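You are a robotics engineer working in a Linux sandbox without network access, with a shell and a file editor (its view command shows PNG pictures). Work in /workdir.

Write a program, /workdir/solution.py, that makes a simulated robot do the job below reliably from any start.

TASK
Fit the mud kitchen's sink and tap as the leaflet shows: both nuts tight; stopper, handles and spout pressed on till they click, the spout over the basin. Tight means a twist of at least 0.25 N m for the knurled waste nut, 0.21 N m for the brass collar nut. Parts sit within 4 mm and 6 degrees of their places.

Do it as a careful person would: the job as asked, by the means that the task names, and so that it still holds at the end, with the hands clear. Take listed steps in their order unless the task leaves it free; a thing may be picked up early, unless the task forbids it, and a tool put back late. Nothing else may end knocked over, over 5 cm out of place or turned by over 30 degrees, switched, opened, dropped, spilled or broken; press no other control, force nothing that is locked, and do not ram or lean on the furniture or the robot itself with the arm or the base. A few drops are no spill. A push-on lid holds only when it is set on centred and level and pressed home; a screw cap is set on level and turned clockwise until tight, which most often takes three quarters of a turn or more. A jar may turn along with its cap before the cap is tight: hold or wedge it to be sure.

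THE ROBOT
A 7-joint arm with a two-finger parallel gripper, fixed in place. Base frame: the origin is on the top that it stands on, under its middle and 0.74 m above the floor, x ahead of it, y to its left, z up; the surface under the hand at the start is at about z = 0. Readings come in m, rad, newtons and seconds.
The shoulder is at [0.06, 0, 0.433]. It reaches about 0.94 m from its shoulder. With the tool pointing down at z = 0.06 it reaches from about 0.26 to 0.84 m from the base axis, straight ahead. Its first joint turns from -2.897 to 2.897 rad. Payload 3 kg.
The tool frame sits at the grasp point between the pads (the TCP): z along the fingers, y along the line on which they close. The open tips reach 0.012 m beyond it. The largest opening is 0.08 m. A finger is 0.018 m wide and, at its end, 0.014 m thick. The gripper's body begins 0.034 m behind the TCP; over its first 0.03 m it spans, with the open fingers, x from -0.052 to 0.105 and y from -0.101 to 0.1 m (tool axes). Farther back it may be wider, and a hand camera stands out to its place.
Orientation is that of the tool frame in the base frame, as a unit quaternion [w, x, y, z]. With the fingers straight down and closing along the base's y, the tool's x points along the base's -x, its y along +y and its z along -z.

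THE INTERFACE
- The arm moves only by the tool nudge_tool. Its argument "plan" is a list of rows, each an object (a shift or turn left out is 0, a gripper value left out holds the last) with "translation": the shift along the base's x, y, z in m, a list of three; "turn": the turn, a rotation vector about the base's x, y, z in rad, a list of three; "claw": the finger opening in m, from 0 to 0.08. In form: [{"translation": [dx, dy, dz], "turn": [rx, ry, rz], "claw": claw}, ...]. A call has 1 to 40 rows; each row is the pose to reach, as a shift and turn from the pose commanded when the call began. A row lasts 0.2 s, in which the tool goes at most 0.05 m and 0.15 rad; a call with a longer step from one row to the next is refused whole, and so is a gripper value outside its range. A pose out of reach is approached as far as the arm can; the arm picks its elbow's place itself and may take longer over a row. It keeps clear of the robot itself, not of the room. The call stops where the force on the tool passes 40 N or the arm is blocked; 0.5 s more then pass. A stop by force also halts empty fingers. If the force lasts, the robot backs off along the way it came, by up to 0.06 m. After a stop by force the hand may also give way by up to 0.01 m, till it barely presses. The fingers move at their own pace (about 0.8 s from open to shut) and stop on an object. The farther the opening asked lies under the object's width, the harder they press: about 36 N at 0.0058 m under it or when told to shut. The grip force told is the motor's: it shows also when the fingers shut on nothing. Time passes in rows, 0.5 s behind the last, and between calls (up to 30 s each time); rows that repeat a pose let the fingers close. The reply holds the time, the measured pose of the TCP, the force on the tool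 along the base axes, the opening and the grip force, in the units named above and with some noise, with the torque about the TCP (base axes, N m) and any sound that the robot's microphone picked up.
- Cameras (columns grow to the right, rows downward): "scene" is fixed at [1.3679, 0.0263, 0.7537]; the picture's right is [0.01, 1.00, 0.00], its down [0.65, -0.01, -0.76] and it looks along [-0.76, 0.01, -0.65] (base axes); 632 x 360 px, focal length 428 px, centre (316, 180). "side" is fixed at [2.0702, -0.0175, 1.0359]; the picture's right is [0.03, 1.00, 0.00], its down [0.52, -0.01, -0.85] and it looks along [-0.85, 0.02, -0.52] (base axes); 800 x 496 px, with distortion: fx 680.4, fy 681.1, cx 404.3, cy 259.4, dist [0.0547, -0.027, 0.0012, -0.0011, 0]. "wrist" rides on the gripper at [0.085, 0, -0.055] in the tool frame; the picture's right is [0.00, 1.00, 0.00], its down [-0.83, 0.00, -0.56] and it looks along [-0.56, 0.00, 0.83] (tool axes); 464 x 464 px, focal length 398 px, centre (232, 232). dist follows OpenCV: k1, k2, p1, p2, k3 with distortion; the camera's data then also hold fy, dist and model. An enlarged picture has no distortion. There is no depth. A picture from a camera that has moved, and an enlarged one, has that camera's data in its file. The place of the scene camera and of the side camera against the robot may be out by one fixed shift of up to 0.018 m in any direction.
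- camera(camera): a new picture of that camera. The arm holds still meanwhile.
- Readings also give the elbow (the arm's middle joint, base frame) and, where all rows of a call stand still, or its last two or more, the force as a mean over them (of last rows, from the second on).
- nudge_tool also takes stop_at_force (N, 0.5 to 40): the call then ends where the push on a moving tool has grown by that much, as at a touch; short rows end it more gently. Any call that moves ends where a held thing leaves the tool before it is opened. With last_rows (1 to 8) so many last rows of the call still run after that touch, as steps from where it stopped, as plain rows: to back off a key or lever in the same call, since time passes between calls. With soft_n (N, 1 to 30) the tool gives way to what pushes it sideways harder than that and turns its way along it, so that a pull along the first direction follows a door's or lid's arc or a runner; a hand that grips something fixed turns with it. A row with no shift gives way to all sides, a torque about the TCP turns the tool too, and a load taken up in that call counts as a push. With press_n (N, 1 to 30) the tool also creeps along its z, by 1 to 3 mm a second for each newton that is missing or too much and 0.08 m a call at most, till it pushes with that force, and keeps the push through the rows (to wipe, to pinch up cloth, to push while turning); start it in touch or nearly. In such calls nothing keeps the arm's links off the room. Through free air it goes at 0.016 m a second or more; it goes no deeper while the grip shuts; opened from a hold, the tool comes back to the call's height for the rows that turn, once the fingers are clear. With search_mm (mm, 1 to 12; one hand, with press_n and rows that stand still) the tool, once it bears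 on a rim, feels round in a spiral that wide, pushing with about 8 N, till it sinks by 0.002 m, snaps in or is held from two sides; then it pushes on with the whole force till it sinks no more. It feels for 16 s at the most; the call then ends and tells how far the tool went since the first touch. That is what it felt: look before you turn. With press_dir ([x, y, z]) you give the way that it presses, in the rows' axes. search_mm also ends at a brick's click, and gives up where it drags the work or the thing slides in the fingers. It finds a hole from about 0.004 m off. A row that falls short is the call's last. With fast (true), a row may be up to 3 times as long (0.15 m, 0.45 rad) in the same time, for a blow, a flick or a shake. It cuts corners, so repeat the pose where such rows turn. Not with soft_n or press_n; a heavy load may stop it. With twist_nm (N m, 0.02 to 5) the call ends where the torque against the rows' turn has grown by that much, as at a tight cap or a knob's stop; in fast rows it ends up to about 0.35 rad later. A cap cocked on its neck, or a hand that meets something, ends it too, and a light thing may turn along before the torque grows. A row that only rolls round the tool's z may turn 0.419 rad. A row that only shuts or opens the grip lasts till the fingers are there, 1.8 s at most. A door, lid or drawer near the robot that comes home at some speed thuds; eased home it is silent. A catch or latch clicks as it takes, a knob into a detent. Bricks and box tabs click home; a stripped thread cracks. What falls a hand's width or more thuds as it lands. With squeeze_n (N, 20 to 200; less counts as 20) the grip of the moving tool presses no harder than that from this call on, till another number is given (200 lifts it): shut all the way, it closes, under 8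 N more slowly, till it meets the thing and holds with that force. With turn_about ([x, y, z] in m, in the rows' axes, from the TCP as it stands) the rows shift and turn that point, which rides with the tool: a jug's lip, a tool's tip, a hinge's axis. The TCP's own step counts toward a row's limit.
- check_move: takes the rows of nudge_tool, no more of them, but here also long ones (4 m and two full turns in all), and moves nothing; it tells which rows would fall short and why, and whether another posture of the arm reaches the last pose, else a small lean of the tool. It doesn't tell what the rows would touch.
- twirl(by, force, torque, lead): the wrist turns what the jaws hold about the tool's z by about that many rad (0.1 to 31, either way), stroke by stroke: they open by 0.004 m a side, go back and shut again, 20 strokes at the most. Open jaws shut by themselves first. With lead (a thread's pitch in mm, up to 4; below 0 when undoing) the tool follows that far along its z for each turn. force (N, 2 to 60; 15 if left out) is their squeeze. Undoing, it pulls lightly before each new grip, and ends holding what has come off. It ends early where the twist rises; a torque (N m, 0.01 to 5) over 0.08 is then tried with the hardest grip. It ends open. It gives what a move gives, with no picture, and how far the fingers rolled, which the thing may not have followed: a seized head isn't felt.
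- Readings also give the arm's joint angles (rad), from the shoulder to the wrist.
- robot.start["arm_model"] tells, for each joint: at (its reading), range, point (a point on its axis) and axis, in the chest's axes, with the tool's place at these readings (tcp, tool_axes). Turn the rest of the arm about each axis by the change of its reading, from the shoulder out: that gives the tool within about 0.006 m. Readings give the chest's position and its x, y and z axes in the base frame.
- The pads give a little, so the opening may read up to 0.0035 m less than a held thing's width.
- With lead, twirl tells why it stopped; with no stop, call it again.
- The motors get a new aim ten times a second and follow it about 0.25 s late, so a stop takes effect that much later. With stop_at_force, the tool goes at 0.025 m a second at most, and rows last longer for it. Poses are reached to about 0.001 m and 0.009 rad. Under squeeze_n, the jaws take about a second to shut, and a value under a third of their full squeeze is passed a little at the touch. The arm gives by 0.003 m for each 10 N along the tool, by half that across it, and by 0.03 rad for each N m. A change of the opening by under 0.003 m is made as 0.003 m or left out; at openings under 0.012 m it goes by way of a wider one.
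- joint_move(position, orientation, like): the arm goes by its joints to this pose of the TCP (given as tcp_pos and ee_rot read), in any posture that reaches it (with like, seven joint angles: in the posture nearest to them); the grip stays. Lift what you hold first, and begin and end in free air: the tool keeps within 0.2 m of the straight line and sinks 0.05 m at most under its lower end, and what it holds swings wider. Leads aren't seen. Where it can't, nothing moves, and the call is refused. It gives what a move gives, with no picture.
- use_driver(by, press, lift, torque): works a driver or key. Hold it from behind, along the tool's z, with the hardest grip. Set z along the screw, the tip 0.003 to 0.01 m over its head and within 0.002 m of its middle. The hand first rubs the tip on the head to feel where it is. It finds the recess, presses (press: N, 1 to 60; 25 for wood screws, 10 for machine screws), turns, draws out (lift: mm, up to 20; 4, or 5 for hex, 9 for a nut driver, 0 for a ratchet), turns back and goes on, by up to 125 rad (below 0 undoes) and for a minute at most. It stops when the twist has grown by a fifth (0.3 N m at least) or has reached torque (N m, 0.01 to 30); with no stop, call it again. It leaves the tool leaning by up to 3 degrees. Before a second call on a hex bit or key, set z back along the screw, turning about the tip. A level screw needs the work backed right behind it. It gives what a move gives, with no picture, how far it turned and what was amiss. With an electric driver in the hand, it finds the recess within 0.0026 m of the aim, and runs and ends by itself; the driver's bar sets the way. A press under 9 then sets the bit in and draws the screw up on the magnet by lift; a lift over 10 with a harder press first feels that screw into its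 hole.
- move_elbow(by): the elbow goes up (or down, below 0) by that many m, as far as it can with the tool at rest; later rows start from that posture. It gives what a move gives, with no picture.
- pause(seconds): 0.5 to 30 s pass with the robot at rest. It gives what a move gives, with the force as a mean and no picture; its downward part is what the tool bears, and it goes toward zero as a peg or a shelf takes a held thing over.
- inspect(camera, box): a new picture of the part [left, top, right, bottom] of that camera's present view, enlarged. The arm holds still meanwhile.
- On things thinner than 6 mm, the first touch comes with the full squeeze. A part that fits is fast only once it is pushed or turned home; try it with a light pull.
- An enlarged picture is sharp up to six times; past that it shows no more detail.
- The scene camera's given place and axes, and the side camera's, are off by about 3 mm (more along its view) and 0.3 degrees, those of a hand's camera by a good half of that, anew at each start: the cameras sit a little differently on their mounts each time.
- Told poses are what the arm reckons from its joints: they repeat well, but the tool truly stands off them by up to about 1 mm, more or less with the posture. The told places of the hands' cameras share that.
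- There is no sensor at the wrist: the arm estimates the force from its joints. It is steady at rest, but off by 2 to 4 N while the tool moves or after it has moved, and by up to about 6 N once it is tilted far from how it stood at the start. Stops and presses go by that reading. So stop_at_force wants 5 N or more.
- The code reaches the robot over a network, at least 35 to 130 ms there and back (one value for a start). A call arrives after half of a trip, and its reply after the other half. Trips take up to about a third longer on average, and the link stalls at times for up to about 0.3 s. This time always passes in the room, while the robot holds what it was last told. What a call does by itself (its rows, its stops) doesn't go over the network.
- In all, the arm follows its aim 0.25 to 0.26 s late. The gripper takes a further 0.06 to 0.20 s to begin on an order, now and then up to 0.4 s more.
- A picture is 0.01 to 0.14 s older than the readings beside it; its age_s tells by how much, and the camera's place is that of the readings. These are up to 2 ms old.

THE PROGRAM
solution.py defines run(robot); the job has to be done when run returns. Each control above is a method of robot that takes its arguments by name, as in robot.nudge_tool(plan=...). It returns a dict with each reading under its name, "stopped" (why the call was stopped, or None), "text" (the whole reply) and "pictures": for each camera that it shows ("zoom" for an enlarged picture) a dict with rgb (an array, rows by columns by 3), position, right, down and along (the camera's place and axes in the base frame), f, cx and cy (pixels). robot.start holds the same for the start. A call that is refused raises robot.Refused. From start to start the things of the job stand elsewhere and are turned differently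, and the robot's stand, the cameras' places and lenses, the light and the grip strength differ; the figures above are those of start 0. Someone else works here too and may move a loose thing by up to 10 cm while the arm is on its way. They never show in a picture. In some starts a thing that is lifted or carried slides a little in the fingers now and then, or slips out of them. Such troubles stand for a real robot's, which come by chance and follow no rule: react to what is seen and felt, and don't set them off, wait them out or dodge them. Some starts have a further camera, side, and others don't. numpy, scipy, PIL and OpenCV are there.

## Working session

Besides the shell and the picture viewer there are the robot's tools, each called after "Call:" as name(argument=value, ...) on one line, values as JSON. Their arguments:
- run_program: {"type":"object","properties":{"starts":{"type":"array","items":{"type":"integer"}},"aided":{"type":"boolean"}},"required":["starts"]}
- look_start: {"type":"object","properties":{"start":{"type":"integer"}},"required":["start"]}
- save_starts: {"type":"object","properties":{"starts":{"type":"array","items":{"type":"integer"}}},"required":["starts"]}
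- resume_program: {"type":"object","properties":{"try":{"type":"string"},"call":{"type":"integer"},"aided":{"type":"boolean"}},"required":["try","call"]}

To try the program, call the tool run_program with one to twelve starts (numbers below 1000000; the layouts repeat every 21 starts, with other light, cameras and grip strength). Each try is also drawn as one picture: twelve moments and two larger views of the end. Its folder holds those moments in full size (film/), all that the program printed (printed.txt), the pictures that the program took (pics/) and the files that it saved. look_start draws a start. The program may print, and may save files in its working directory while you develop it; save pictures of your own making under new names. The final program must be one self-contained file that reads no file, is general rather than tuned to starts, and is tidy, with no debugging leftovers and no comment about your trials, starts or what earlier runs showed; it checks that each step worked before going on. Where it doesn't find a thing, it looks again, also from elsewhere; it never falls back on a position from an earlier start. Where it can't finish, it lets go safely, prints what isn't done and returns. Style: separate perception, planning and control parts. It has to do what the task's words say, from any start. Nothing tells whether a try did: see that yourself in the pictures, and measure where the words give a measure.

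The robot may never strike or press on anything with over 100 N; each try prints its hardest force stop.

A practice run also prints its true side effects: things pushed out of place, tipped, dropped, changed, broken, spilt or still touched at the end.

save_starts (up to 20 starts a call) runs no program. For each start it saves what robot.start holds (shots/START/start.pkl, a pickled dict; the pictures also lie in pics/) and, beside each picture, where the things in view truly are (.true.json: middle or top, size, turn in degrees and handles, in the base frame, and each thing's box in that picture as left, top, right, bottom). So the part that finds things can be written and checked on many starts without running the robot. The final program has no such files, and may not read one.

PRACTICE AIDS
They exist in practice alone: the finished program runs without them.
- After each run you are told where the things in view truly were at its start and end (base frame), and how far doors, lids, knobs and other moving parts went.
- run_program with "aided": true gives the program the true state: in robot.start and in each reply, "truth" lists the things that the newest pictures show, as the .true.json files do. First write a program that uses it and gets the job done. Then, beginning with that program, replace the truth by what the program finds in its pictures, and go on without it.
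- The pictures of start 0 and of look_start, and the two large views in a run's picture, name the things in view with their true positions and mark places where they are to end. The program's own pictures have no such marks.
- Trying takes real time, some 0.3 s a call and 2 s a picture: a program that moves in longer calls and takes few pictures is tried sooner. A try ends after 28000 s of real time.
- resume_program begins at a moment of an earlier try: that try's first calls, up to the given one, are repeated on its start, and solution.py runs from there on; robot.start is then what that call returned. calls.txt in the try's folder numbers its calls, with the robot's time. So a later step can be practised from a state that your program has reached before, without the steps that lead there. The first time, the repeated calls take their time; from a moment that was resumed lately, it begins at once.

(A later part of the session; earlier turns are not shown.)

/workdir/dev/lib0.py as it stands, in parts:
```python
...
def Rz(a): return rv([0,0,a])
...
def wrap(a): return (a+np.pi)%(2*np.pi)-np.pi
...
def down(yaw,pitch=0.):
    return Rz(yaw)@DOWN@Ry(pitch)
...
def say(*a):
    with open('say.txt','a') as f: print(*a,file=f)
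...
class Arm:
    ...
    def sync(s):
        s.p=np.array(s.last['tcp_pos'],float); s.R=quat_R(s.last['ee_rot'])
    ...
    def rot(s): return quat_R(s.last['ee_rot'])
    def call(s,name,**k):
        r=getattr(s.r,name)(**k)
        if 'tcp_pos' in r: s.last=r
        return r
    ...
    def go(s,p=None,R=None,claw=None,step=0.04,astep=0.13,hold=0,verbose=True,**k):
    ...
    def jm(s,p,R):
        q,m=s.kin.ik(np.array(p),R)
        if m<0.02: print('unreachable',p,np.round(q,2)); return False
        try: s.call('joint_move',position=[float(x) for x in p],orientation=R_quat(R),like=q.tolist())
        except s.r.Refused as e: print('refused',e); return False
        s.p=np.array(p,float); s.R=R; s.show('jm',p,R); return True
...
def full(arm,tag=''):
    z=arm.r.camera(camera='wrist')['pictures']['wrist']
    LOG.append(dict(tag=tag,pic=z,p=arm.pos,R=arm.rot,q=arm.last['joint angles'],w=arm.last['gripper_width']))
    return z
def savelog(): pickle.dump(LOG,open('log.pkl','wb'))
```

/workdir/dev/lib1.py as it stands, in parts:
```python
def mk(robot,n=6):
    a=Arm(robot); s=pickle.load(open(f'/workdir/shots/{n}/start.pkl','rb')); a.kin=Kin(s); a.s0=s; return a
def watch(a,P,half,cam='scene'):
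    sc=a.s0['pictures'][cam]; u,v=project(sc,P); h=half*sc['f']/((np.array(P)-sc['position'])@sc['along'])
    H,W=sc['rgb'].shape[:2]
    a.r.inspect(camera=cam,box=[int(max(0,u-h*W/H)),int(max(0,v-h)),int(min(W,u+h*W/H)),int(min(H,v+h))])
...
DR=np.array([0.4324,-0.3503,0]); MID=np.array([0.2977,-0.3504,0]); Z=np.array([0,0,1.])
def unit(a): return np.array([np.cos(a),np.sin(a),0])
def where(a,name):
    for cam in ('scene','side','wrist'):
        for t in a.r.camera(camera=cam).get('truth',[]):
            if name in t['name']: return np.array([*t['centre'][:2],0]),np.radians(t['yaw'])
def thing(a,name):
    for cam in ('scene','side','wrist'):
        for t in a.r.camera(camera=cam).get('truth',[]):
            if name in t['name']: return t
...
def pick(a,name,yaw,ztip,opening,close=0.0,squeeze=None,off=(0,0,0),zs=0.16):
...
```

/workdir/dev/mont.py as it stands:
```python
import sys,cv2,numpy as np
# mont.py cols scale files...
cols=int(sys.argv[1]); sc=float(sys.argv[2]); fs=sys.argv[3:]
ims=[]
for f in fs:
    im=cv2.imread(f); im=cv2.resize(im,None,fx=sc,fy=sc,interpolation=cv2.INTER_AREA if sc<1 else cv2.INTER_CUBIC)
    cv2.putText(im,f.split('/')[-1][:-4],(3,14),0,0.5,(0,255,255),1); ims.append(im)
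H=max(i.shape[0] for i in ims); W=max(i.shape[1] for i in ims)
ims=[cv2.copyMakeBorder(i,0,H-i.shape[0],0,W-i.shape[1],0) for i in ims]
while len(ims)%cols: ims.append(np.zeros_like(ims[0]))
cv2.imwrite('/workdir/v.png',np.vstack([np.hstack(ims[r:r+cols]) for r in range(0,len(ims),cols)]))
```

View /workdir/start0/pics/000_side.png

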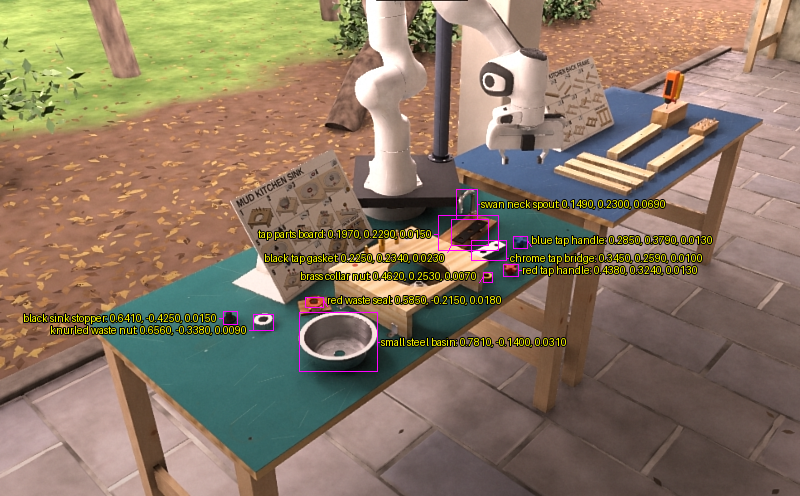

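```bash
cd /workdir; ls runs/013_start6 runs/013_start6/pics; cat runs/013_start6/say.txt | cut -c1-260; cat shots/6/pics/000_scene.true.json | head -c 3000
```

```text
runs/013_start6:
calls.txt
film
film.png
log.pkl
pics
printed.txt
say.txt
solution.py

runs/013_start6/pics:
046_wrist.json
046_wrist.png
047_scene.json
047_scene.png
049_wrist.json
049_wrist.png
051_wrist.json
051_wrist.png
052_scene.json
052_scene.png
054_wrist.json
054_wrist.png
055_scene.json
055_scene.png
057_scene.json
057_scene.png
060_wrist.json
060_wrist.png
063_scene.json
063_scene.png
064_wrist.json
064_wrist.png
066_wrist.json
066_wrist.png
069_wrist.json
069_wrist.png
070_scene.json
070_scene.png
073_wrist.json
073_wrist.png
074_scene.json
074_scene.png
076_wrist.json
076_wrist.png
078_wrist.json
078_wrist.png
079_scene.json
079_scene.png
jm [ 432.3 -350.1  200.7] e [-0.1  0.2  0.7] r [0 0 6] F [0.3, 0.6, -0.6] M [-0.14, -0.06, 0.1] w 0.0462 0.2
go [ 432.  -350.8   99.8] e [ 0.1 -0.5 -0.2] r [ 0 -2 -4] F [1.9, 2.0, 1.8] M [-0.27, 0.07, 0.09] w 0.0462 0.9
{'name': 'red waste seal', 'centre': [0.432, -0.351, 0.089], 'size': [0.048, 0.048, 0.004], 'yaw': 9.0, 'tilt': 0, 'foot_top_z': [0.086, 0.091]}
go [ 431.5 -350.2   75.2] e [-0.4  0.1  0.2] r [ 0 -2 -2] F [2.6, 1.1, 0.6] M [-0.18, 0.16, 0.04] w 0.0462 0.9
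go [ 431.7 -350.2   62.8] e [-0.2  0.1 17.8] r [ 0 -2 -4] F [1.4, 0.8, 1.7] M [-0.14, 0.11, 0.06] w 0.0462 0.5 stopped in row 6: the force on the tool changed by as much as was asked; the commanded pose now lies on the ro
{'name': 'red waste seal', 'centre': [0.431, -0.35, 0.052], 'size': [0.048, 0.048, 0.004], 'yaw': 9.0, 'tilt': 0, 'foot_top_z': [0.049, 0.054]}
go [ 431.7 -350.2   62.8] e [0. 0. 0.] r [0 0 0] F [1.4, 0.8, 1.9] M [-0.12, 0.11, 0.05] w 0.0562 0.0
{'name': 'red waste seal', 'centre': [0.432, -0.35, 0.049], 'size': [0.048, 0.048, 0.004], 'yaw': 9.0, 'tilt': 7, 'foot_top_z': [0.043, 0.054]}
go [ 431.3 -350.1  192.8] e [-0.4  0.1  0. ] r [0 0 2] F [1.5, 2.0, 0.4] M [-0.34, 0.02, -0.03] w 0.0562 0.1
jm [ 259.4 -695.7  219.9] e [ 0.4  0.3 -0.1] r [ 2 -1  1] F [1.9, 2.5, -0.2] M [-0.41, 0.1, 0.0] w 0.0562 0.1
go [ 259.6 -696.    21. ] e [0.6 0.  0. ] r [ 2 -1  1] F [0.5, -0.4, 1.2] M [0.09, 0.05, 0.09] w 0.0662 0.2
go [ 259.6 -696.    21.1] e [0.6 0.  0.1] r [ 2 -1  1] F [0.6, -0.4, 1.3] M [0.09, 0.03, 0.09] w 0.044 31.2
go [ 259.2 -695.9  159.9] e [ 0.2  0.1 -0.1] r [ 2 -1  1] F [1.4, 2.1, 0.6] M [-0.22, -0.12, 0.07] w 0.044 30.8
{'name': 'knurled waste nut', 'centre': [0.259, -0.695, 0.148], 'size': [0.046, 0.046, 0.018], 'yaw': 89.0, 'tilt': 0, 'foot_top_z': [0.139, 0.157]}
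jm [ 432.7 -350.2  220.4] e [0.3 0.1 0.4] r [-2  4  4] F [1.1, 2.2, -1.5] M [-0.4, 0.09, 0.0] w 0.044 30.6
go [ 432.8 -350.3  100. ] e [0.4 0.  0. ] r [-2  4  0] F [1.7, 1.4, 0.3] M [-0.26, 0.07, -0.02] w 0.044 31.2
{'name': 'knurled waste nut', 'centre': [0.433, -0.35, 0.088], 'size': [0.046, 0.046, 0.018], 'yaw': 164.0, 'tilt': 0, 'foot_top_z': [0.079, 0.097]}
go [ 432.2 -350.    80.1] e [-0.2  0.3  0.1] r [-2  4  0] F [1.5, 2.5, 0.9] M [-0.33, 0.03, -0.01] w 0.044 31.1
go [ 433.2 -350.    72.3] e [ 0.8  0.3 22.3] r [-2  2  0] F [2.0, 2.1, 2.6] M [-0.26, 0.07, 0.03] w 0.044 30.9 stopped in row 5: the force on the tool changed by as much as was asked; the commanded pose now lies on the ro
{'name': 'knurled waste nut', 'centre': [0.433, -0.35, 0.06], 'size': [0.046, 0.046, 0.018], 'yaw': 164.0, 'tilt': 0, 'foot_top_z': [0.051, 0.07]}
{"time_s": 0.0, "things": [{"name": "small steel basin", "centre": [0.474, -0.654, 0.031], "size": [0.182, 0.182, 0.061], "yaw": 86.0, "tilt": 0, "foot_top_z": [0.0, 0.061], "box": [189, 235, 269, 311]}, {"name": "red waste seal", "centre": [0.289, -0.59, 0.018], "size": [0.048, 0.048, 0.004], "yaw": 98.0, "tilt": 0, "foot_top_z": [0.016, 0.02], "box": [202, 205, 221, 221]}, {"name": "black tap gasket", "centre": [0.292, -0.055, 0.023], "size": [0.16, 0.038, 0.005], "yaw": 82.0, "tilt": 0, "foot_top_z": [0.02, 0.025], "box": [329, 101, 376, 129]}, {"name": "chrome tap bridge", "centre": [0.396, 0.01, 0.01], "size": [0.16, 0.038, 0.02], "yaw": 95.0, "tilt": 0, "foot_top_z": [0.0, 0.02], "box": [370, 106, 410, 143]}, {"name": "knurled waste nut", "centre": [0.259, -0.696, 0.009], "size": [0.046, 0.046, 0.018], "yaw": 88.0, "tilt": 0, "foot_top_z": [0.0, 0.018], "box": [162, 222, 182, 240]}, {"name": "black sink stopper", "centre": [0.333, -0.673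, 0.015], "size": [0.034, 0.034, 0.029], "yaw": 124.0, "tilt": 0, "foot_top_z": [0.0, 0.029], "box": [188, 238, 202, 251]}, {"name": "brass collar nut", "centre": [0.517, -0.129, 0.007], "size": [0.032, 0.032, 0.013], "yaw": 101.0, "tilt": 0, "foot_top_z": [0.0, 0.013], "box": [386, 166, 397, 177]}, {"name": "red tap handle", "centre": [0.483, -0.052, 0.013], "size": [0.044, 0.044, 0.026], "yaw": 47.0, "tilt": 0, "foot_top_z": [0.0, 0.026], "box": [392, 142, 407, 155]}, {"name": "blue tap handle", "centre": [0.524, 0.028, 0.013], "size": [0.044, 0.044, 0.026], "yaw": 120.0, "tilt": 0, "foot_top_z": [0.0, 0.026], "box": [420, 136, 435, 149]}, {"name": "swan neck spout", "centre": [0.252, 0.01, 0.069], "size": [0.024, 0.107, 0.116], "yaw": -8.0, "tilt": 2, "foot_top_z": [0.01, 0.128], "box": [346, 71, 372, 98]}, {"name": "leaflet", "centre": [0.065, -0.417, 0.133], "size": [0.42, 0.193, 0.265], "yaw": 100.0, "tilt": 0, "foot_top_z": [0.0, 0.265], "box": [116, 32, 286, 198]}, {"name": "ribbed seal rest", "centre": [0.289, -0.59, 0.008], "size": [0.08, 0.06, 0.016], "yaw": 98.0, "tilt": 0, "foot_top_z": [0.0, 0.016], "box": [194, 199, 231, 232]}]}
```

```bash
cd /workdir; cat > dev/e1.py <<'EOF'
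def run(robot):
    a=mk(robot)
    say(thing(a,'waste nut'),thing(a,'seal'))
    r=a.go(hold=8,press_n=10); say(r['text']); say(thing(a,'waste nut'),thing(a,'seal')); full(a,'pressed')
    a.sync()
    for i in range(3):
        r=a.call('twirl',by=6.3,force=15,torque=0.35,lead=2.0); say(r['text']); say(thing(a,'waste nut'),thing(a,'seal')); full(a,'tw')
        if r['stopped']: break
    savelog()
EOF
cat dev/lib0.py dev/lib1.py dev/e1.py > solution.py
```

```text
(no output)
```

Call:
resume_program(try="runs/013_start6", call=65, aided=true)

```text
start 6: the program ran to its end; ended at 149 s after 18 calls; force stops 0; side effects: none; picture: runs/014_start6/film.png
truly, at the start (base frame, m): small steel basin middle [0.474, -0.654, 0.031], turned 86.0 degrees; red waste seal middle [0.289, -0.59, 0.018], turned 98.0 degrees; black tap gasket middle [0.292, -0.055, 0.023], turned 82.0 degrees; chrome tap bridge middle [0.396, 0.01, 0.01], turned 95.0 degrees; knurled waste nut middle [0.259, -0.696, 0.009], turned 88.0 degrees; black sink stopper middle [0.333, -0.673, 0.015], turned 124.0 degrees; brass collar nut middle [0.517, -0.129, 0.007], turned 101.0 degrees; red tap handle middle [0.483, -0.052, 0.013], turned 47.0 degrees; blue tap handle middle [0.524, 0.028, 0.013], turned 120.0 degrees; swan neck spout middle [0.252, 0.01, 0.069], turned -8.0 degrees; leaflet middle [0.065, -0.417, 0.133], turned 100.0 degrees; ribbed seal rest middle [0.289, -0.59, 0.008], turned 98.0 degrees
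truly, at the end (base frame, m): small steel basin middle [0.434, -0.349, 0.067], turned -2.0 degrees; red waste seal middle [0.434, -0.35, 0.041], turned -13.0 degrees; black tap gasket middle [0.292, -0.055, 0.023], turned 82.0 degrees; chrome tap bridge middle [0.396, 0.01, 0.01], turned 95.0 degrees; knurled waste nut middle [0.434, -0.35, 0.052], turned 162.0 degrees; black sink stopper middle [0.333, -0.673, 0.015], turned 124.0 degrees; brass collar nut middle [0.517, -0.129, 0.007], turned 101.0 degrees; red tap handle middle [0.483, -0.052, 0.013], turned 47.0 degrees; blue tap handle middle [0.524, 0.028, 0.013], turned 120.0 degrees; swan neck spout middle [0.252, 0.01, 0.069], turned -8.0 degrees; ribbed seal rest middle [0.289, -0.59, 0.008], turned 98.0 degrees; tap parts board middle [0.274, -0.032, 0.015], turned 82.0 degrees; leaflet middle [0.065, -0.417, 0.133], turned 100.0 degrees
```

```bash
cd /workdir; d=$(ls -d runs/* | tail -1); cut -c1-600 $d/say.txt
```

```text
{'name': 'knurled waste nut', 'centre': [0.433, -0.35, 0.06], 'size': [0.046, 0.046, 0.018], 'yaw': 164.0, 'tilt': 0, 'foot_top_z': [0.051, 0.07]} {'name': 'red waste seal', 'centre': [0.433, -0.35, 0.049], 'size': [0.048, 0.048, 0.004], 'yaw': 8.0, 'tilt': 0, 'foot_top_z': [0.047, 0.052]}
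go [ 433.5 -350.6   72.2] e [ 0.2 -0.3 -0.2] r [2 0 4] F [1.5, 5.5, 9.4] M [-0.26, 0.06, 0.09] w 0.044 31.1
clock: 69.3
tcp_pos: [0.4335, -0.3506, 0.0722]
ee_rot: [-0.001, -0.002, 1.0, 0.0]
wrist_force: [1.5, 5.5, 9.4]
mean force: [1.47, 5.25, 8.99]
moment: [-0.26, 0.06, 0.09]
gripper_width: 0.044
grasp_force: 31.1
joint angles: [-0.75, 0.651, -0.002, 2.264, 0.003, 0.229, -0.759]
elbow: [0.248, -0.1749, 0.6351]
joints allow a turn about the tool's z of: [3.665, -3.665]
chest position: [0.0, 0.0, 0.4329]
chest axes: [[1.0, 0.0, 0.0001], [0.0, 1.0, -0.0001], [-0.0001, 0.0001, 1.0]]
{'name': 'knurled waste nut', 'centre': [0.433, -0.35, 0.06], 'size': [0.046, 0.046, 0.018], 'yaw': 164.0, 'tilt': 0, 'foot_top_z': [0.051, 0.069]} {'name': 'red waste seal', 'centre': [0.433, -0.35, 0.049], 'size': [0.048, 0.048, 0.004], 'yaw': 8.0, 'tilt': 0, 'foot_top_z': [0.047, 0.051]}
clock: 89.2
tcp_pos: [0.4338, -0.3504, 0.0679]
ee_rot: [-0.002, 1.0, -0.007, 0.002]
wrist_force: [1.0, 2.5, 1.6]
mean force: [1.06, 2.58, 1.23]
moment: [-0.19, 0.04, 0.14]
gripper_width: 0.0673
grasp_force: 0.1
joint angles: [-0.141, 0.778, -0.492, 2.18, 0.97, 0.419, 1.721]
elbow: [0.325, -0.077, 0.6069]
chest position: [0.0, 0.0, 0.4329]
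chest axes: [[1.0, 0.0, 0.0], [0.0, 1.0, 0.0], [0.0, 0.0, 1.0]]
fingers rolled: 6.301
strokes: 3
{'name': 'knurled waste nut', 'centre': [0.434, -0.35, 0.055], 'size': [0.046, 0.046, 0.018], 'yaw': 164.0, 'tilt': 0, 'foot_top_z': [0.046, 0.064]} {'name': 'red waste seal', 'centre': [0.434, -0.35, 0.044], 'size': [0.048, 0.048, 0.004], 'yaw': -6.0, 'tilt': 0, 'foot_top_z': [0.042, 0.046]}
clock: 119.1
tcp_pos: [0.4334, -0.35, 0.0662]
ee_rot: [0.002, 1.0, -0.016, 0.0]
wrist_force: [1.5, 0.9, 0.8]
mean force: [1.45, 0.89, 0.83]
moment: [-0.17, 0.11, 0.03]
gripper_width: 0.0673
grasp_force: 0.0
joint angles: [-0.126, 0.789, -0.504, 2.176, 0.99, 0.419, 1.733]
elbow: [0.328, -0.0738, 0.605]
chest position: [0.0, 0.0, 0.4329]
chest axes: [[1.0, 0.0, 0.0], [0.0, 1.0, 0.0], [0.0, 0.0, 1.0]]
fingers rolled: 6.301
strokes: 3
{'name': 'knurled waste nut', 'centre': [0.434, -0.35, 0.054], 'size': [0.046, 0.046, 0.018], 'yaw': 163.0, 'tilt': 0, 'foot_top_z': [0.045, 0.063]} {'name': 'red waste seal', 'centre': [0.434, -0.35, 0.043], 'size': [0.048, 0.048, 0.004], 'yaw': -11.0, 'tilt': 0, 'foot_top_z': [0.041, 0.045]}
clock: 149.0
tcp_pos: [0.4335, -0.3502, 0.0652]
ee_rot: [0.002, 1.0, -0.025, 0.0]
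wrist_force: [0.0, 1.5, -0.2]
mean force: [-0.05, 1.41, -0.14]
moment: [-0.19, -0.11, -0.02]
gripper_width: 0.0673
grasp_force: 0.0
joint angles: [-0.117, 0.796, -0.511, 2.173, 1.0, 0.424, 1.744]
elbow: [0.329, -0.0719, 0.603]
chest position: [0.0, 0.0, 0.4329]
chest axes: [[1.0, 0.0, 0.0], [0.0, 1.0, 0.0], [0.0, 0.0, 1.0]]
fingers rolled: 6.301
strokes: 3
{'name': 'knurled waste nut', 'centre': [0.434, -0.35, 0.052], 'size': [0.046, 0.046, 0.018], 'yaw': 162.0, 'tilt': 0, 'foot_top_z': [0.043, 0.061]} {'name': 'red waste seal', 'centre': [0.434, -0.35, 0.041], 'size': [0.048, 0.048, 0.004], 'yaw': -13.0, 'tilt': 0, 'foot_top_z': [0.039, 0.043]}
```

```bash
cd /workdir; ls runs; tail -5 runs/014_start6/calls.txt; cat > dev/e1.py <<'EOF'
def brief(r): return [l for l in r['text'].split('\n') if l.split(':')[0] not in ('joint angles','elbow','chest position','chest axes','wrist_force')]
def run(robot):
    a=mk(robot)
    for i in range(3):
        r=a.call('twirl',by=12.6,force=15,torque=0.35,lead=1.5); say(*brief(r)); say('stopped:',r['stopped'],list(r.keys())); say(thing(a,'waste nut'),thing(a,'seal')); full(a,'tw')
        if r['stopped']: break
    savelog()
EOF
cat dev/lib0.py dev/lib1.py dev/e1.py > solution.py
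```

```text
002_start13
003_start13
004_start6
005_start6
006_start6
007_start6
008_start6
009_start6
010_start6
011_start6
012_start6
013_start6
014_start6
79 119.2 s camera
80 149.0 s twirl
81 149.1 s camera
82 149.1 s camera
83 149.2 s camera
```

Call:
resume_program(try="runs/014_start6", call=80, aided=true)

```text
start 6: the program ran to its end; ended at 173 s after 4 calls; force stops 0; side effects: none; picture: runs/015_start6/film.png
truly, at the start (base frame, m): small steel basin middle [0.474, -0.654, 0.031], turned 86.0 degrees; red waste seal middle [0.289, -0.59, 0.018], turned 98.0 degrees; black tap gasket middle [0.292, -0.055, 0.023], turned 82.0 degrees; chrome tap bridge middle [0.396, 0.01, 0.01], turned 95.0 degrees; knurled waste nut middle [0.259, -0.696, 0.009], turned 88.0 degrees; black sink stopper middle [0.333, -0.673, 0.015], turned 124.0 degrees; brass collar nut middle [0.517, -0.129, 0.007], turned 101.0 degrees; red tap handle middle [0.483, -0.052, 0.013], turned 47.0 degrees; blue tap handle middle [0.524, 0.028, 0.013], turned 120.0 degrees; swan neck spout middle [0.252, 0.01, 0.069], turned -8.0 degrees; leaflet middle [0.065, -0.417, 0.133], turned 100.0 degrees; ribbed seal rest middle [0.289, -0.59, 0.008], turned 98.0 degrees
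truly, at the end (base frame, m): small steel basin middle [0.434, -0.349, 0.067], turned -2.0 degrees; red waste seal middle [0.434, -0.35, 0.041], turned -13.0 degrees; black tap gasket middle [0.292, -0.055, 0.023], turned 82.0 degrees; chrome tap bridge middle [0.396, 0.01, 0.01], turned 95.0 degrees; knurled waste nut middle [0.434, -0.35, 0.052], turned 130.0 degrees; black sink stopper middle [0.333, -0.673, 0.015], turned 124.0 degrees; brass collar nut middle [0.517, -0.129, 0.007], turned 101.0 degrees; red tap handle middle [0.483, -0.052, 0.013], turned 47.0 degrees; blue tap handle middle [0.524, 0.028, 0.013], turned 120.0 degrees; swan neck spout middle [0.252, 0.01, 0.069], turned -8.0 degrees; ribbed seal rest middle [0.289, -0.59, 0.008], turned 98.0 degrees; tap parts board middle [0.274, -0.032, 0.015], turned 82.0 degrees; leaflet middle [0.065, -0.417, 0.133], turned 100.0 degrees
```

```bash
cd /workdir; d=$(ls -d runs/* | tail -1); cut -c1-900 $d/say.txt; cat $d/calls.txt | tail
```

```text
clock: 172.5 tcp_pos: [0.4337, -0.3503, 0.0649] ee_rot: [0.001, -0.218, 0.976, -0.001] mean force: [0.76, 0.83, 0.22] moment: [-0.23, 0.08, -0.03] gripper_width: 0.0673 grasp_force: 0.0 fingers rolled: 0.541 strokes: 2 stopped: the twist at the wrist rose to the torque asked for
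stopped: the twist at the wrist rose to the torque asked for ['stopped', 'text', 'clock', 'tcp_pos', 'ee_rot', 'wrist_force', 'mean force', 'moment', 'gripper_width', 'grasp_force', 'joint angles', 'elbow', 'chest position', 'chest axes', 'fingers rolled', 'strokes', 'truth', 'pictures']
{'name': 'knurled waste nut', 'centre': [0.434, -0.35, 0.052], 'size': [0.046, 0.046, 0.018], 'yaw': 130.0, 'tilt': 0, 'foot_top_z': [0.043, 0.061]} {'name': 'red waste seal', 'centre': [0.434, -0.35, 0.041], 'size': [0.048, 0.048, 0.004], 'yaw': -13.0, 'tilt': 0, 'foot_top_z': [0.039, 0.043]}
75 89.4 s camera
76 119.1 s twirl
77 119.1 s camera
78 119.2 s camera
79 119.2 s camera
80 149.0 s twirl
81 172.5 s twirl
82 172.5 s camera
83 172.6 s camera
84 172.6 s camera
```

```bash
cd /workdir; cat > dev/e1.py <<'EOF'
def run(robot):
    a=mk(robot)
    full(a,'tight')
    a.go(claw=0.0,hold=6)
    for i in range(16):
        r=a.go(R=Rz(-0.04)@a.R,hold=1,verbose=False); t=thing(a,'waste nut')
        say(i,r['moment'],np.round(np.degrees(np.arctan2(-a.rot[0,1],a.rot[1,1])),1),t['yaw'],t['centre'][2],r['stopped'],[l for l in r['text'].split('\n') if 'sound' in l or 'heard' in l or 'micro' in l])
    savelog()
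EOF
cat dev/lib0.py dev/lib1.py dev/e1.py > solution.py
```

```text
(no output)
```

Call:
resume_program(try="runs/015_start6", call=81, aided=true)

```text
start 6: the program ran to its end; ended at 191 s after 34 calls; force stops 0; side effects: sk waste is still touched; picture: runs/016_start6/film.png
truly, at the start (base frame, m): small steel basin middle [0.474, -0.654, 0.031], turned 86.0 degrees; red waste seal middle [0.289, -0.59, 0.018], turned 98.0 degrees; black tap gasket middle [0.292, -0.055, 0.023], turned 82.0 degrees; chrome tap bridge middle [0.396, 0.01, 0.01], turned 95.0 degrees; knurled waste nut middle [0.259, -0.696, 0.009], turned 88.0 degrees; black sink stopper middle [0.333, -0.673, 0.015], turned 124.0 degrees; brass collar nut middle [0.517, -0.129, 0.007], turned 101.0 degrees; red tap handle middle [0.483, -0.052, 0.013], turned 47.0 degrees; blue tap handle middle [0.524, 0.028, 0.013], turned 120.0 degrees; swan neck spout middle [0.252, 0.01, 0.069], turned -8.0 degrees; leaflet middle [0.065, -0.417, 0.133], turned 100.0 degrees; ribbed seal rest middle [0.289, -0.59, 0.008], turned 98.0 degrees
truly, at the end (base frame, m): small steel basin middle [0.434, -0.349, 0.067], turned -2.0 degrees; red waste seal middle [0.434, -0.35, 0.041], turned -13.0 degrees; black tap gasket middle [0.292, -0.055, 0.023], turned 82.0 degrees; chrome tap bridge middle [0.396, 0.01, 0.01], turned 95.0 degrees; knurled waste nut middle [0.434, -0.35, 0.052], turned 128.0 degrees; black sink stopper middle [0.333, -0.673, 0.015], turned 124.0 degrees; brass collar nut middle [0.517, -0.129, 0.007], turned 101.0 degrees; red tap handle middle [0.483, -0.052, 0.013], turned 47.0 degrees; blue tap handle middle [0.524, 0.028, 0.013],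 turned 120.0 degrees; swan neck spout middle [0.252, 0.01, 0.069], turned -8.0 degrees; ribbed seal rest middle [0.289, -0.59, 0.008], turned 98.0 degrees; tap parts board middle [0.274, -0.032, 0.015], turned 82.0 degrees; leaflet middle [0.065, -0.417, 0.133], turned 100.0 degrees
```

```bash
cd /workdir; d=$(ls -d runs/* | tail -1); cut -c1-300 $d/say.txt
```

```text
go [ 433.7 -350.4   64.8] e [ 0.  -0.1 -0.1] r [0 0 2] F [1.3, 0.5, 0.3] M [0.1, 0.26, 0.11] w 0.044 30.9
0 [-0.34, 0.09, 0.63] 23.9 130.0 0.052 None []
1 [0.13, 0.07, 0.77] 21.8 128.0 0.052 None []
2 [0.05, -0.02, 0.6] 19.1 128.0 0.052 None []
3 [-0.56, -0.01, 0.45] 16.6 128.0 0.052 None []
4 [-0.18, 0.13, 0.61] 14.3 128.0 0.052 None []
5 [-0.08, 0.11, 0.49] 11.9 128.0 0.052 None []
6 [-0.31, 0.1, 0.22] 9.5 128.0 0.052 None []
7 [-0.07, 0.07, 0.36] 7.1 128.0 0.052 None []
8 [-0.35, 0.0, 0.1] 5.0 128.0 0.052 None []
9 [-0.04, 0.04, 0.22] 2.3 128.0 0.052 None []
10 [-0.1, 0.07, 0.19] -0.0 128.0 0.052 None []
11 [0.02, 0.02, 0.07] -2.2 128.0 0.052 None []
12 [-0.14, 0.02, 0.08] -4.8 128.0 0.052 None []
13 [-0.03, -0.06, 0.42] -6.4 128.0 0.052 None []
14 [0.11, 0.01, 0.79] -8.1 128.0 0.052 None []
15 [0.24, -0.02, 0.56] -10.6 128.0 0.052 None []
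```

```bash
cd /workdir; cat > dev/e1.py <<'EOF'
def run(robot):
    a=mk(robot)
    a.go(a.p+Z*0.15)
    pick(a,'stopper',-1.1,0.015,0.04)
    a.jm(DR+Z*0.22,down(0.)); 
    D=np.array([0.4336,-0.3501,0])
    a.go(D+[0,0,0.11],hold=1); full(a,'st hover'); t=thing(a,'stopper'); say(t)
    a.go(D+[0,0,0.095],hold=1); full(a,'st hover2')
    a.go(D+[0,0,0.06],step=0.003,stop_at_force=6); full(a,'st down'); say(thing(a,'stopper'))
    for f in (8,15,22,30):
        r=a.go(hold=8,press_n=f); a.sync(); say(thing(a,'stopper'))
        if 'click' in r['text']: say(r['text']); break
    a.go(claw=0.04,hold=4); full(a,'st open'); say(thing(a,'stopper'))
    a.go(a.p+Z*0.15); full(a,'st after')
    P,yaw=where(a,'gasket'); say(P,yaw)
    u=unit(yaw)
    sp,_=where(a,'spout'); s=-1 if (sp-P)@u>0 else 1
    pick(a,'gasket',yaw+np.pi if wrap(yaw)>1.0 else yaw,0.0205,0.056,off=u*s*0.043)
    savelog()
EOF
cat dev/lib0.py dev/lib1.py dev/e1.py > solution.py
```

```text
(no output)
```

Call:
resume_program(try="runs/015_start6", call=81, aided=true)

```text
start 6: the program ran to its end; ended at 220 s after 53 calls; force stops 0; side effects: sk gasket is still touched; picture: runs/017_start6/film.png
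truly, at the start (base frame, m): small steel basin middle [0.474, -0.654, 0.031], turned 86.0 degrees; red waste seal middle [0.289, -0.59, 0.018], turned 98.0 degrees; black tap gasket middle [0.292, -0.055, 0.023], turned 82.0 degrees; chrome tap bridge middle [0.396, 0.01, 0.01], turned 95.0 degrees; knurled waste nut middle [0.259, -0.696, 0.009], turned 88.0 degrees; black sink stopper middle [0.333, -0.673, 0.015], turned 124.0 degrees; brass collar nut middle [0.517, -0.129, 0.007], turned 101.0 degrees; red tap handle middle [0.483, -0.052, 0.013], turned 47.0 degrees; blue tap handle middle [0.524, 0.028, 0.013], turned 120.0 degrees; swan neck spout middle [0.252, 0.01, 0.069], turned -8.0 degrees; leaflet middle [0.065, -0.417, 0.133], turned 100.0 degrees; ribbed seal rest middle [0.289, -0.59, 0.008], turned 98.0 degrees
truly, at the end (base frame, m): small steel basin middle [0.434, -0.349, 0.067], turned -2.0 degrees; red waste seal middle [0.434, -0.35, 0.041], turned -13.0 degrees; black tap gasket middle [0.292, -0.055, 0.135], turned 83.0 degrees; chrome tap bridge middle [0.396, 0.01, 0.01], turned 95.0 degrees; knurled waste nut middle [0.434, -0.35, 0.052], turned 130.0 degrees; black sink stopper middle [0.434, -0.35, 0.069], turned -164.0 degrees; brass collar nut middle [0.517, -0.129, 0.007], turned 101.0 degrees; red tap handle middle [0.483, -0.052, 0.013], turned 47.0 degrees; blue tap handle middle [0.524, 0.028, 0.013], turned 120.0 degrees; swan neck spout middle [0.252, 0.011, 0.069], turned -9.0 degrees; tap parts board middle [0.273, -0.032, 0.015], turned 81.0 degrees; leaflet middle [0.065, -0.417, 0.133], turned 100.0 degrees
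unreachable [ 0.28601556 -0.09758153  0.22      ] [-0.41 -0.44  0.    3.2   0.    0.37  1.3 ]
```

```bash
cd /workdir; d=$(ls -d runs/* | tail -1); cut -c1-300 $d/say.txt; python dev/mont.py 5 0.6 $d/pics/*wrist.png
```

```text
go [ 433.7 -350.   214.9] e [0.  0.3 0. ] r [0 0 0] F [1.4, 0.4, 1.2] M [-0.19, -0.02, -0.07] w 0.0673 0.1
jm [ 333.2 -673.4  219.7] e [ 0.2 -0.4 -0.3] r [-2  1 -1] F [2.0, 2.4, 0.9] M [-0.32, 0.13, 0.13] w 0.0673 0.1
go [ 333.2 -672.9   27.1] e [0.2 0.1 0.1] r [-1  3  2] F [1.5, 1.9, 1.5] M [-0.33, 0.06, 0.16] w 0.0403 0.0
go [ 274.  -748.4   26.5] e [ 0.   0.6 -0.5] r [-2  4  2] F [1.6, 1.9, 2.3] M [-0.18, 0.08, 0.1] w 0.0403 0.1
go [ 274.4 -749.    27.5] e [0.4 0.  0.5] r [-2  1  2] F [1.6, 1.9, 3.9] M [-0.18, 0.05, 0.09] w 0.0144 31.1
go [ 273.9 -748.9  159.8] e [-0.1  0.1 -0.2] r [-2  4  2] F [0.3, 1.2, -0.3] M [-0.18, -0.08, 0.0] w 0.0144 30.8
{'name': 'black sink stopper', 'centre': [0.274, -0.749, 0.147], 'size': [0.034, 0.034, 0.029], 'yaw': 133.0, 'tilt': 1, 'foot_top_z': [0.132, 0.162]}
jm [ 432.6 -350.3  219.8] e [ 0.2  0.  -0.2] r [2 0 0] F [1.0, -0.4, 0.3] M [-0.11, -0.01, 0.04] w 0.0144 30.7
go [ 433.2 -350.1  109.8] e [-0.4  0.  -0.2] r [ 0  0 -2] F [2.5, 1.2, 0.5] M [-0.09, 0.17, 0.11] w 0.0148 31.3
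{'name': 'black sink stopper', 'centre': [0.433, -0.35, 0.097], 'size': [0.034, 0.034, 0.029], 'yaw': -164.0, 'tilt': 0, 'foot_top_z': [0.082, 0.112]}
go [ 433.6 -350.2   95.1] e [ 0.  -0.1  0.1] r [0 2 0] F [0.0, 0.7, 2.5] M [-0.25, -0.07, 0.0] w 0.0148 31.0
go [ 433.7 -350.4   82.8] e [ 0.1 -0.3 22.8] r [ 0  0 -2] F [1.0, 1.0, 3.7] M [-0.07, 0.0, -0.04] w 0.0148 30.9 stopped in row 6: the force on the tool changed by as much as was asked; the commanded pose now lies on the ro
{'name': 'black sink stopper', 'centre': [0.434, -0.35, 0.07], 'size': [0.034, 0.034, 0.029], 'yaw': -164.0, 'tilt': 0, 'foot_top_z': [0.055, 0.085]}
go [ 434.  -350.5   82.7] e [ 0.3 -0.1 -0.1] r [2 2 2] F [-0.7, 2.7, 9.2] M [-0.02, 0.05, -0.04] w 0.0148 30.8
{'name': 'black sink stopper', 'centre': [0.434, -0.35, 0.07], 'size': [0.034, 0.034, 0.029], 'yaw': -164.0, 'tilt': 0, 'foot_top_z': [0.055, 0.084]}
go [ 434.  -350.5   82.5] e [ 0.   0.  -0.2] r [0 0 0] F [-3.1, 4.9, 17.1] M [-0.02, 0.1, -0.03] w 0.0148 31.3
{'name': 'black sink stopper', 'centre': [0.434, -0.35, 0.07], 'size': [0.034, 0.034, 0.029], 'yaw': -164.0, 'tilt': 0, 'foot_top_z': [0.055, 0.084]}
go [ 433.9 -350.2   81.6] e [-0.1  0.3 -0.9] r [-2 -2  0] F [-4.4, 6.6, 22.4] M [-0.12, 0.16, 0.01] w 0.0148 31.3 heard: snap
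{'name': 'black sink stopper', 'centre': [0.434, -0.35, 0.069], 'size': [0.034, 0.034, 0.029], 'yaw': -164.0, 'tilt': 0, 'foot_top_z': [0.054, 0.083]}
go [ 434.  -350.2   80.7] e [ 0.1  0.  -0.9] r [ 0 -2  0] F [-6.7, 9.0, 29.6] M [-0.08, 0.11, 0.03] w 0.0148 31.5
{'name': 'black sink stopper', 'centre': [0.434, -0.35, 0.069], 'size': [0.034, 0.034, 0.029], 'yaw': -164.0, 'tilt': 0, 'foot_top_z': [0.054, 0.083]}
go [ 434.  -350.2   80.7] e [0. 0. 0.] r [0 2 0] F [1.6, 1.2, 1.3] M [-0.19, 0.07, 0.01] w 0.04 0.1
{'name': 'black sink stopper', 'centre': [0.434, -0.35, 0.069], 'size': [0.034, 0.034, 0.029], 'yaw': -164.0, 'tilt': 0, 'foot_top_z': [0.054, 0.083]}
go [ 433.6 -349.6  219.1] e [ -0.4   0.6 -11.6] r [0 0 0] F [1.7, 0.8, -0.2] M [-0.13, -0.08, 0.12] w 0.04 0.1
[ 0.292 -0.055  0.   ] 1.4311699866353502
go [286.  -97.4  32.5] e [-0.   0.2  0. ] r [ 3  3 -3] F [0.1, 0.0, -0.4] M [-0.1, 0.04, 0.09] w 0.0559 0.1 stopped in row 4: the force on the tool changed by as much as was asked; the commanded pose now lies on the ro
go [286.2 -97.4  32.3] e [ 0.2  0.  -0.2] r [-2 -1  0] F [1.2, 0.1, -0.3] M [-0.08, 0.09, 0.06] w 0.037 30.9
go [285.7 -97.5 144.9] e [ -0.3   0.1 -15.1] r [-2 -1  0] F [1.2, -0.2, 0.6] M [-0.1, -0.05, 0.06] w 0.037 31.7 out of reach, approached as far as the arm can: row 7 (row 7: joint 4 at its end (1 is at the shoulder); short
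{'name': 'black tap gasket', 'centre': [0.292, -0.055, 0.135], 'size': [0.16, 0.038, 0.005], 'yaw': 83.0, 'tilt': 0, 'foot_top_z': [0.133, 0.138]}
```

View /workdir/v.png

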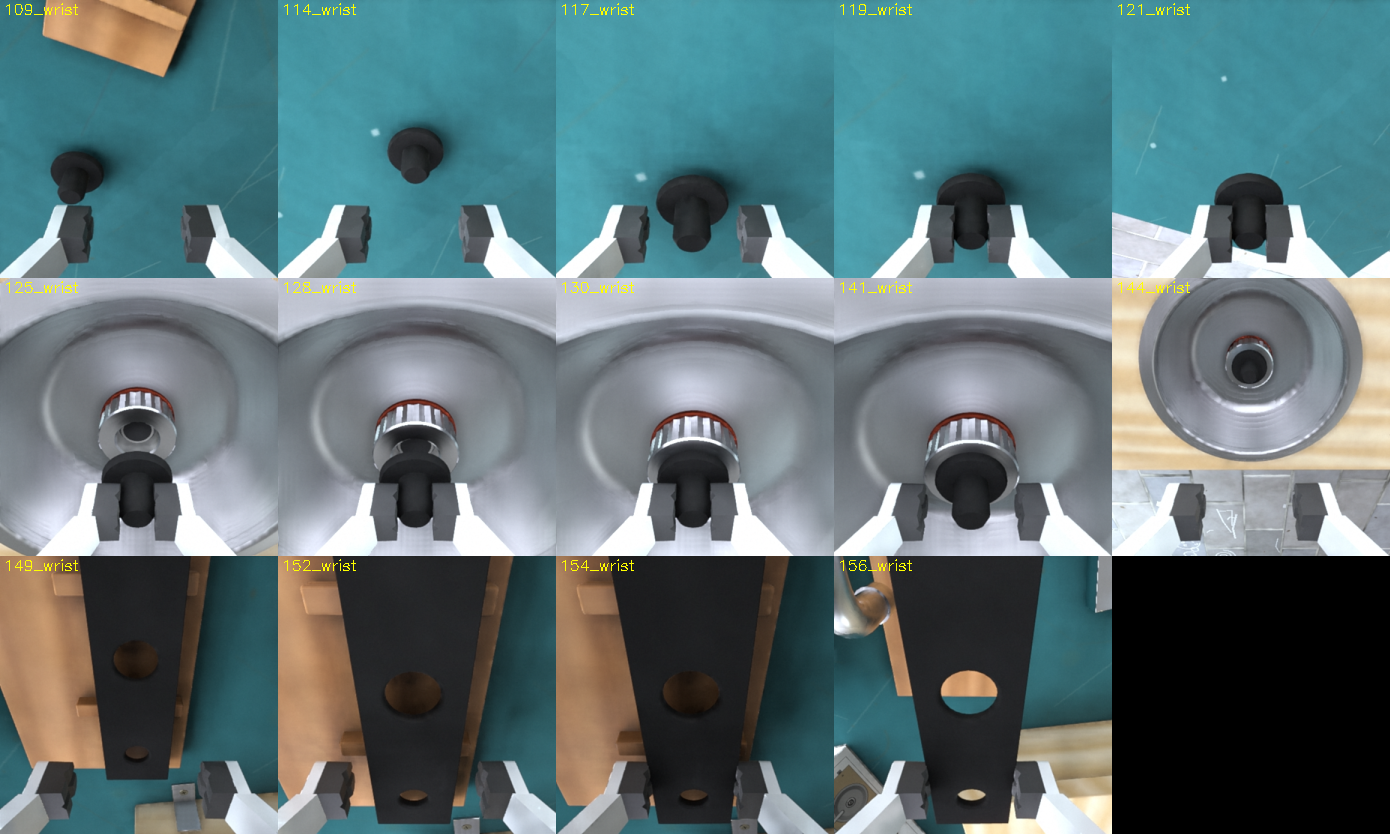

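```bash
cd /workdir; tail -4 runs/017_start6/calls.txt; cat > dev/e1.py <<'EOF'
def brief(r): return [l for l in r['text'].split('\n') if l.split(':')[0] not in ('joint angles','elbow','chest position','chest axes','wrist_force')]
M=np.array([0.2989,-0.3502,0])
def run(robot):
    a=mk(robot)
    a.go(a.p+[0.03,-0.05,0.04]); a.go(a.p+[0.0,-0.08,0.02])
    R=Rz(np.radians(7.5))@a.R; G=M+[0,-0.043,0]
    a.jm(G+Z*0.2,R)
    a.go(G+Z*0.175,hold=1); full(a,'g hover'); t=thing(a,'gasket'); say(t)
    d=M-np.array(t['centre']); d[2]=0; G=G+d
    a.go(G+Z*0.168,hold=1); full(a,'g hover'); watch(a,M+Z*0.13,0.08)
    a.go(G+Z*0.10,step=0.003,stop_at_force=6); full(a,'g down'); say(thing(a,'gasket')); watch(a,M+Z*0.13,0.08)
    a.go(claw=0.055,hold=4); full(a,'g open'); say(thing(a,'gasket'))
    a.go(a.p+Z*0.1); full(a,'g after'); say(thing(a,'gasket'))
    P,yaw=where(a,'bridge')
    pick(a,'bridge',yaw,0.009,0.06)
    R=Rz(np.pi/2-yaw)@a.R
    a.go(a.p+Z*0.06); a.jm(M+Z*0.22,R)
    a.go(M+Z*0.185,hold=1); full(a,'b hover'); t=thing(a,'bridge'); say(t)
    d=M-np.array(t['centre']); d[2]=0; G=M+d
    a.go(G+Z*0.175,hold=1); full(a,'b hover')
    a.go(G+Z*0.11,step=0.003,stop_at_force=6); full(a,'b down'); say(thing(a,'bridge')); watch(a,M+Z*0.13,0.08)
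    savelog()
EOF
cat dev/lib0.py dev/lib1.py dev/e1.py > solution.py
```

```text
131 217.7 s camera
132 219.7 s nudge_tool
133 219.8 s camera
134 219.8 s camera
```

Call:
resume_program(try="runs/017_start6", call=132, aided=true)

```text
start 6: the program ran to its end; ended at 262 s after 43 calls; force stops 0; side effects: sk bridge is still touched; picture: runs/018_start6/film.png
truly, at the start (base frame, m): small steel basin middle [0.474, -0.654, 0.031], turned 86.0 degrees; red waste seal middle [0.289, -0.59, 0.018], turned 98.0 degrees; black tap gasket middle [0.292, -0.055, 0.023], turned 82.0 degrees; chrome tap bridge middle [0.396, 0.01, 0.01], turned 95.0 degrees; knurled waste nut middle [0.259, -0.696, 0.009], turned 88.0 degrees; black sink stopper middle [0.333, -0.673, 0.015], turned 124.0 degrees; brass collar nut middle [0.517, -0.129, 0.007], turned 101.0 degrees; red tap handle middle [0.483, -0.052, 0.013], turned 47.0 degrees; blue tap handle middle [0.524, 0.028, 0.013], turned 120.0 degrees; swan neck spout middle [0.252, 0.01, 0.069], turned -8.0 degrees; leaflet middle [0.065, -0.417, 0.133], turned 100.0 degrees; ribbed seal rest middle [0.289, -0.59, 0.008], turned 98.0 degrees
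truly, at the end (base frame, m): small steel basin middle [0.434, -0.349, 0.067], turned -2.0 degrees; red waste seal middle [0.434, -0.35, 0.041], turned -13.0 degrees; black tap gasket middle [0.241, -0.253, 0.003], turned -97.0 degrees; chrome tap bridge middle [0.299, -0.35, 0.106], turned 90.0 degrees; knurled waste nut middle [0.434, -0.35, 0.052], turned 130.0 degrees; black sink stopper middle [0.434, -0.35, 0.069], turned -164.0 degrees; brass collar nut middle [0.517, -0.129, 0.007], turned 101.0 degrees; red tap handle middle [0.483, -0.052, 0.013], turned 47.0 degrees; blue tap handle middle [0.524, 0.028, 0.013], turned 120.0 degrees; swan neck spout middle [0.252, 0.011, 0.069], turned -9.0 degrees; leaflet middle [0.065, -0.417, 0.133], turned 100.0 degrees; ribbed seal rest middle [0.289, -0.59, 0.008], turned 98.0 degrees; tap parts board middle [0.273, -0.032, 0.015], turned 81.0 degrees
```

```bash
cd /workdir; d=$(ls -d runs/* | tail -1); cut -c1-260 $d/say.txt; python dev/mont.py 5 0.6 $d/pics/*wrist.png $d/pics/*zoom.png; tail -3 $d/calls.txt
```

```text
go [ 315.2 -148.1  185.4] e [-0.6 -0.5  0.2] r [-2 -1  3] F [1.3, 0.8, 0.4] M [-0.22, 0.04, -0.03] w 0.037 30.6
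go [ 315.5 -228.4  204.9] e [-0.3 -0.8 -0.3] r [ 0 -3  3] F [1.5, 1.8, -0.1] M [-0.31, 0.2, -0.04] w 0.037 31.5
jm [ 284.2 -384.5  185.3] e [-14.7   8.7 -14.7] r [ -1  13 -66] F [2.2, 1.4, 0.5] M [-0.31, 0.07, 0.04] w 0.0 23.9 stopped: the held thing left the tool; the commanded pose is now the measured one
go [ 284.4 -384.4  160. ] e [-14.5   8.8 -15. ] r [ -3  11 -71] F [1.0, 1.5, 3.1] M [-0.21, 0.09, 0.13] w 0.0 24.3
{'name': 'black tap gasket', 'centre': [0.241, -0.253, 0.003], 'size': [0.16, 0.038, 0.005], 'yaw': -97.0, 'tilt': 180, 'foot_top_z': [0.0, 0.005]}
go [ 357.  -490.1  168.3] e [0.2 0.3 0.3] r [1 1 0] F [2.3, 1.2, 0.3] M [-0.15, 0.13, 0.14] w 0.0 24.5
go [ 356.  -490.3  106.2] e [-0.8  0.1  6.2] r [0 0 0] F [1.9, 2.0, 2.8] M [-0.27, 0.22, 0.1] w 0.0 24.3 stopped in row 23: the force on the tool changed by as much as was asked; the commanded pose now lies on the r
{'name': 'black tap gasket', 'centre': [0.241, -0.253, 0.003], 'size': [0.16, 0.038, 0.005], 'yaw': -97.0, 'tilt': 180, 'foot_top_z': [0.0, 0.005]}
go [ 356.7 -491.1  106.7] e [ 0.7 -0.8  0.5] r [0 0 3] F [2.3, 1.6, 2.4] M [-0.2, 0.17, -0.02] w 0.0555 0.1
{'name': 'black tap gasket', 'centre': [0.241, -0.253, 0.003], 'size': [0.16, 0.038, 0.005], 'yaw': -97.0, 'tilt': 180, 'foot_top_z': [0.0, 0.005]}
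go [ 356.3 -490.3  206.7] e [0.3 0.  0.5] r [-1 -1  3] F [0.4, 1.0, 0.1] M [-0.13, -0.03, 0.03] w 0.0555 0.0
{'name': 'black tap gasket', 'centre': [0.241, -0.253, 0.003], 'size': [0.16, 0.038, 0.005], 'yaw': -97.0, 'tilt': 180, 'foot_top_z': [0.0, 0.005]}
jm [396.1   9.8 220.1] e [ 0.1 -0.2  0.1] r [ 3  0 -1] F [3.2, -0.3, -0.1] M [-0.09, 0.29, 0.03] w 0.0555 0.0
go [396.1  10.1  20.5] e [ 0.1  0.1 -0.5] r [ 0  0 -1] F [0.3, 0.4, 2.4] M [-0.05, 0.04, 0.1] w 0.0596 0.1
go [396.   10.2  20.5] e [ 0.   0.2 -0.5] r [3 0 2] F [3.2, 2.9, 0.6] M [-0.43, 0.2, 0.01] w 0.0377 31.9
go [395.7  10.2 159.6] e [-0.3  0.2 -0.4] r [ 0  0 -1] F [2.1, 0.1, -1.9] M [-0.13, 0.13, 0.03] w 0.0377 31.3
{'name': 'chrome tap bridge', 'centre': [0.396, 0.01, 0.149], 'size': [0.16, 0.038, 0.02], 'yaw': 95.0, 'tilt': 0, 'foot_top_z': [0.139, 0.159]}
go [395.3  10.2 220.4] e [-0.7  0.2  0.4] r [ 0  3 -1] F [1.7, 1.9, -1.6] M [-0.31, 0.02, 0.01] w 0.0377 31.3
jm [ 298.5 -350.5  219.3] e [-0.4 -0.3 -0.7] r [ 4  1 -1] F [1.6, 2.3, -0.1] M [-0.21, 0.25, 0.09] w 0.0377 31.3
go [ 299.2 -350.1  185. ] e [0.3 0.1 0. ] r [1 1 0] F [0.5, 0.4, 0.0] M [-0.11, -0.12, 0.13] w 0.0377 30.9
{'name': 'chrome tap bridge', 'centre': [0.299, -0.351, 0.174], 'size': [0.16, 0.038, 0.02], 'yaw': 90.0, 'tilt': 0, 'foot_top_z': [0.164, 0.185]}
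go [ 298.5 -349.5  175.6] e [-0.3 -0.1  0.6] r [ 4  1 -1] F [1.6, 0.4, 0.8] M [-0.11, 0.16, 0.09] w 0.0377 31.5
go [ 298.5 -349.6  117. ] e [-0.3 -0.2  7. ] r [1 1 0] F [1.6, 0.5, 1.1] M [-0.01, 0.1, 0.02] w 0.0377 31.0 stopped in row 22: the force on the tool changed by as much as was asked; the commanded pose now lies on the r
{'name': 'chrome tap bridge', 'centre': [0.299, -0.35, 0.106], 'size': [0.16, 0.038, 0.02], 'yaw': 90.0, 'tilt': 0, 'foot_top_z': [0.096, 0.117]}
173 262.1 s camera
174 262.1 s camera
175 262.2 s inspect
```

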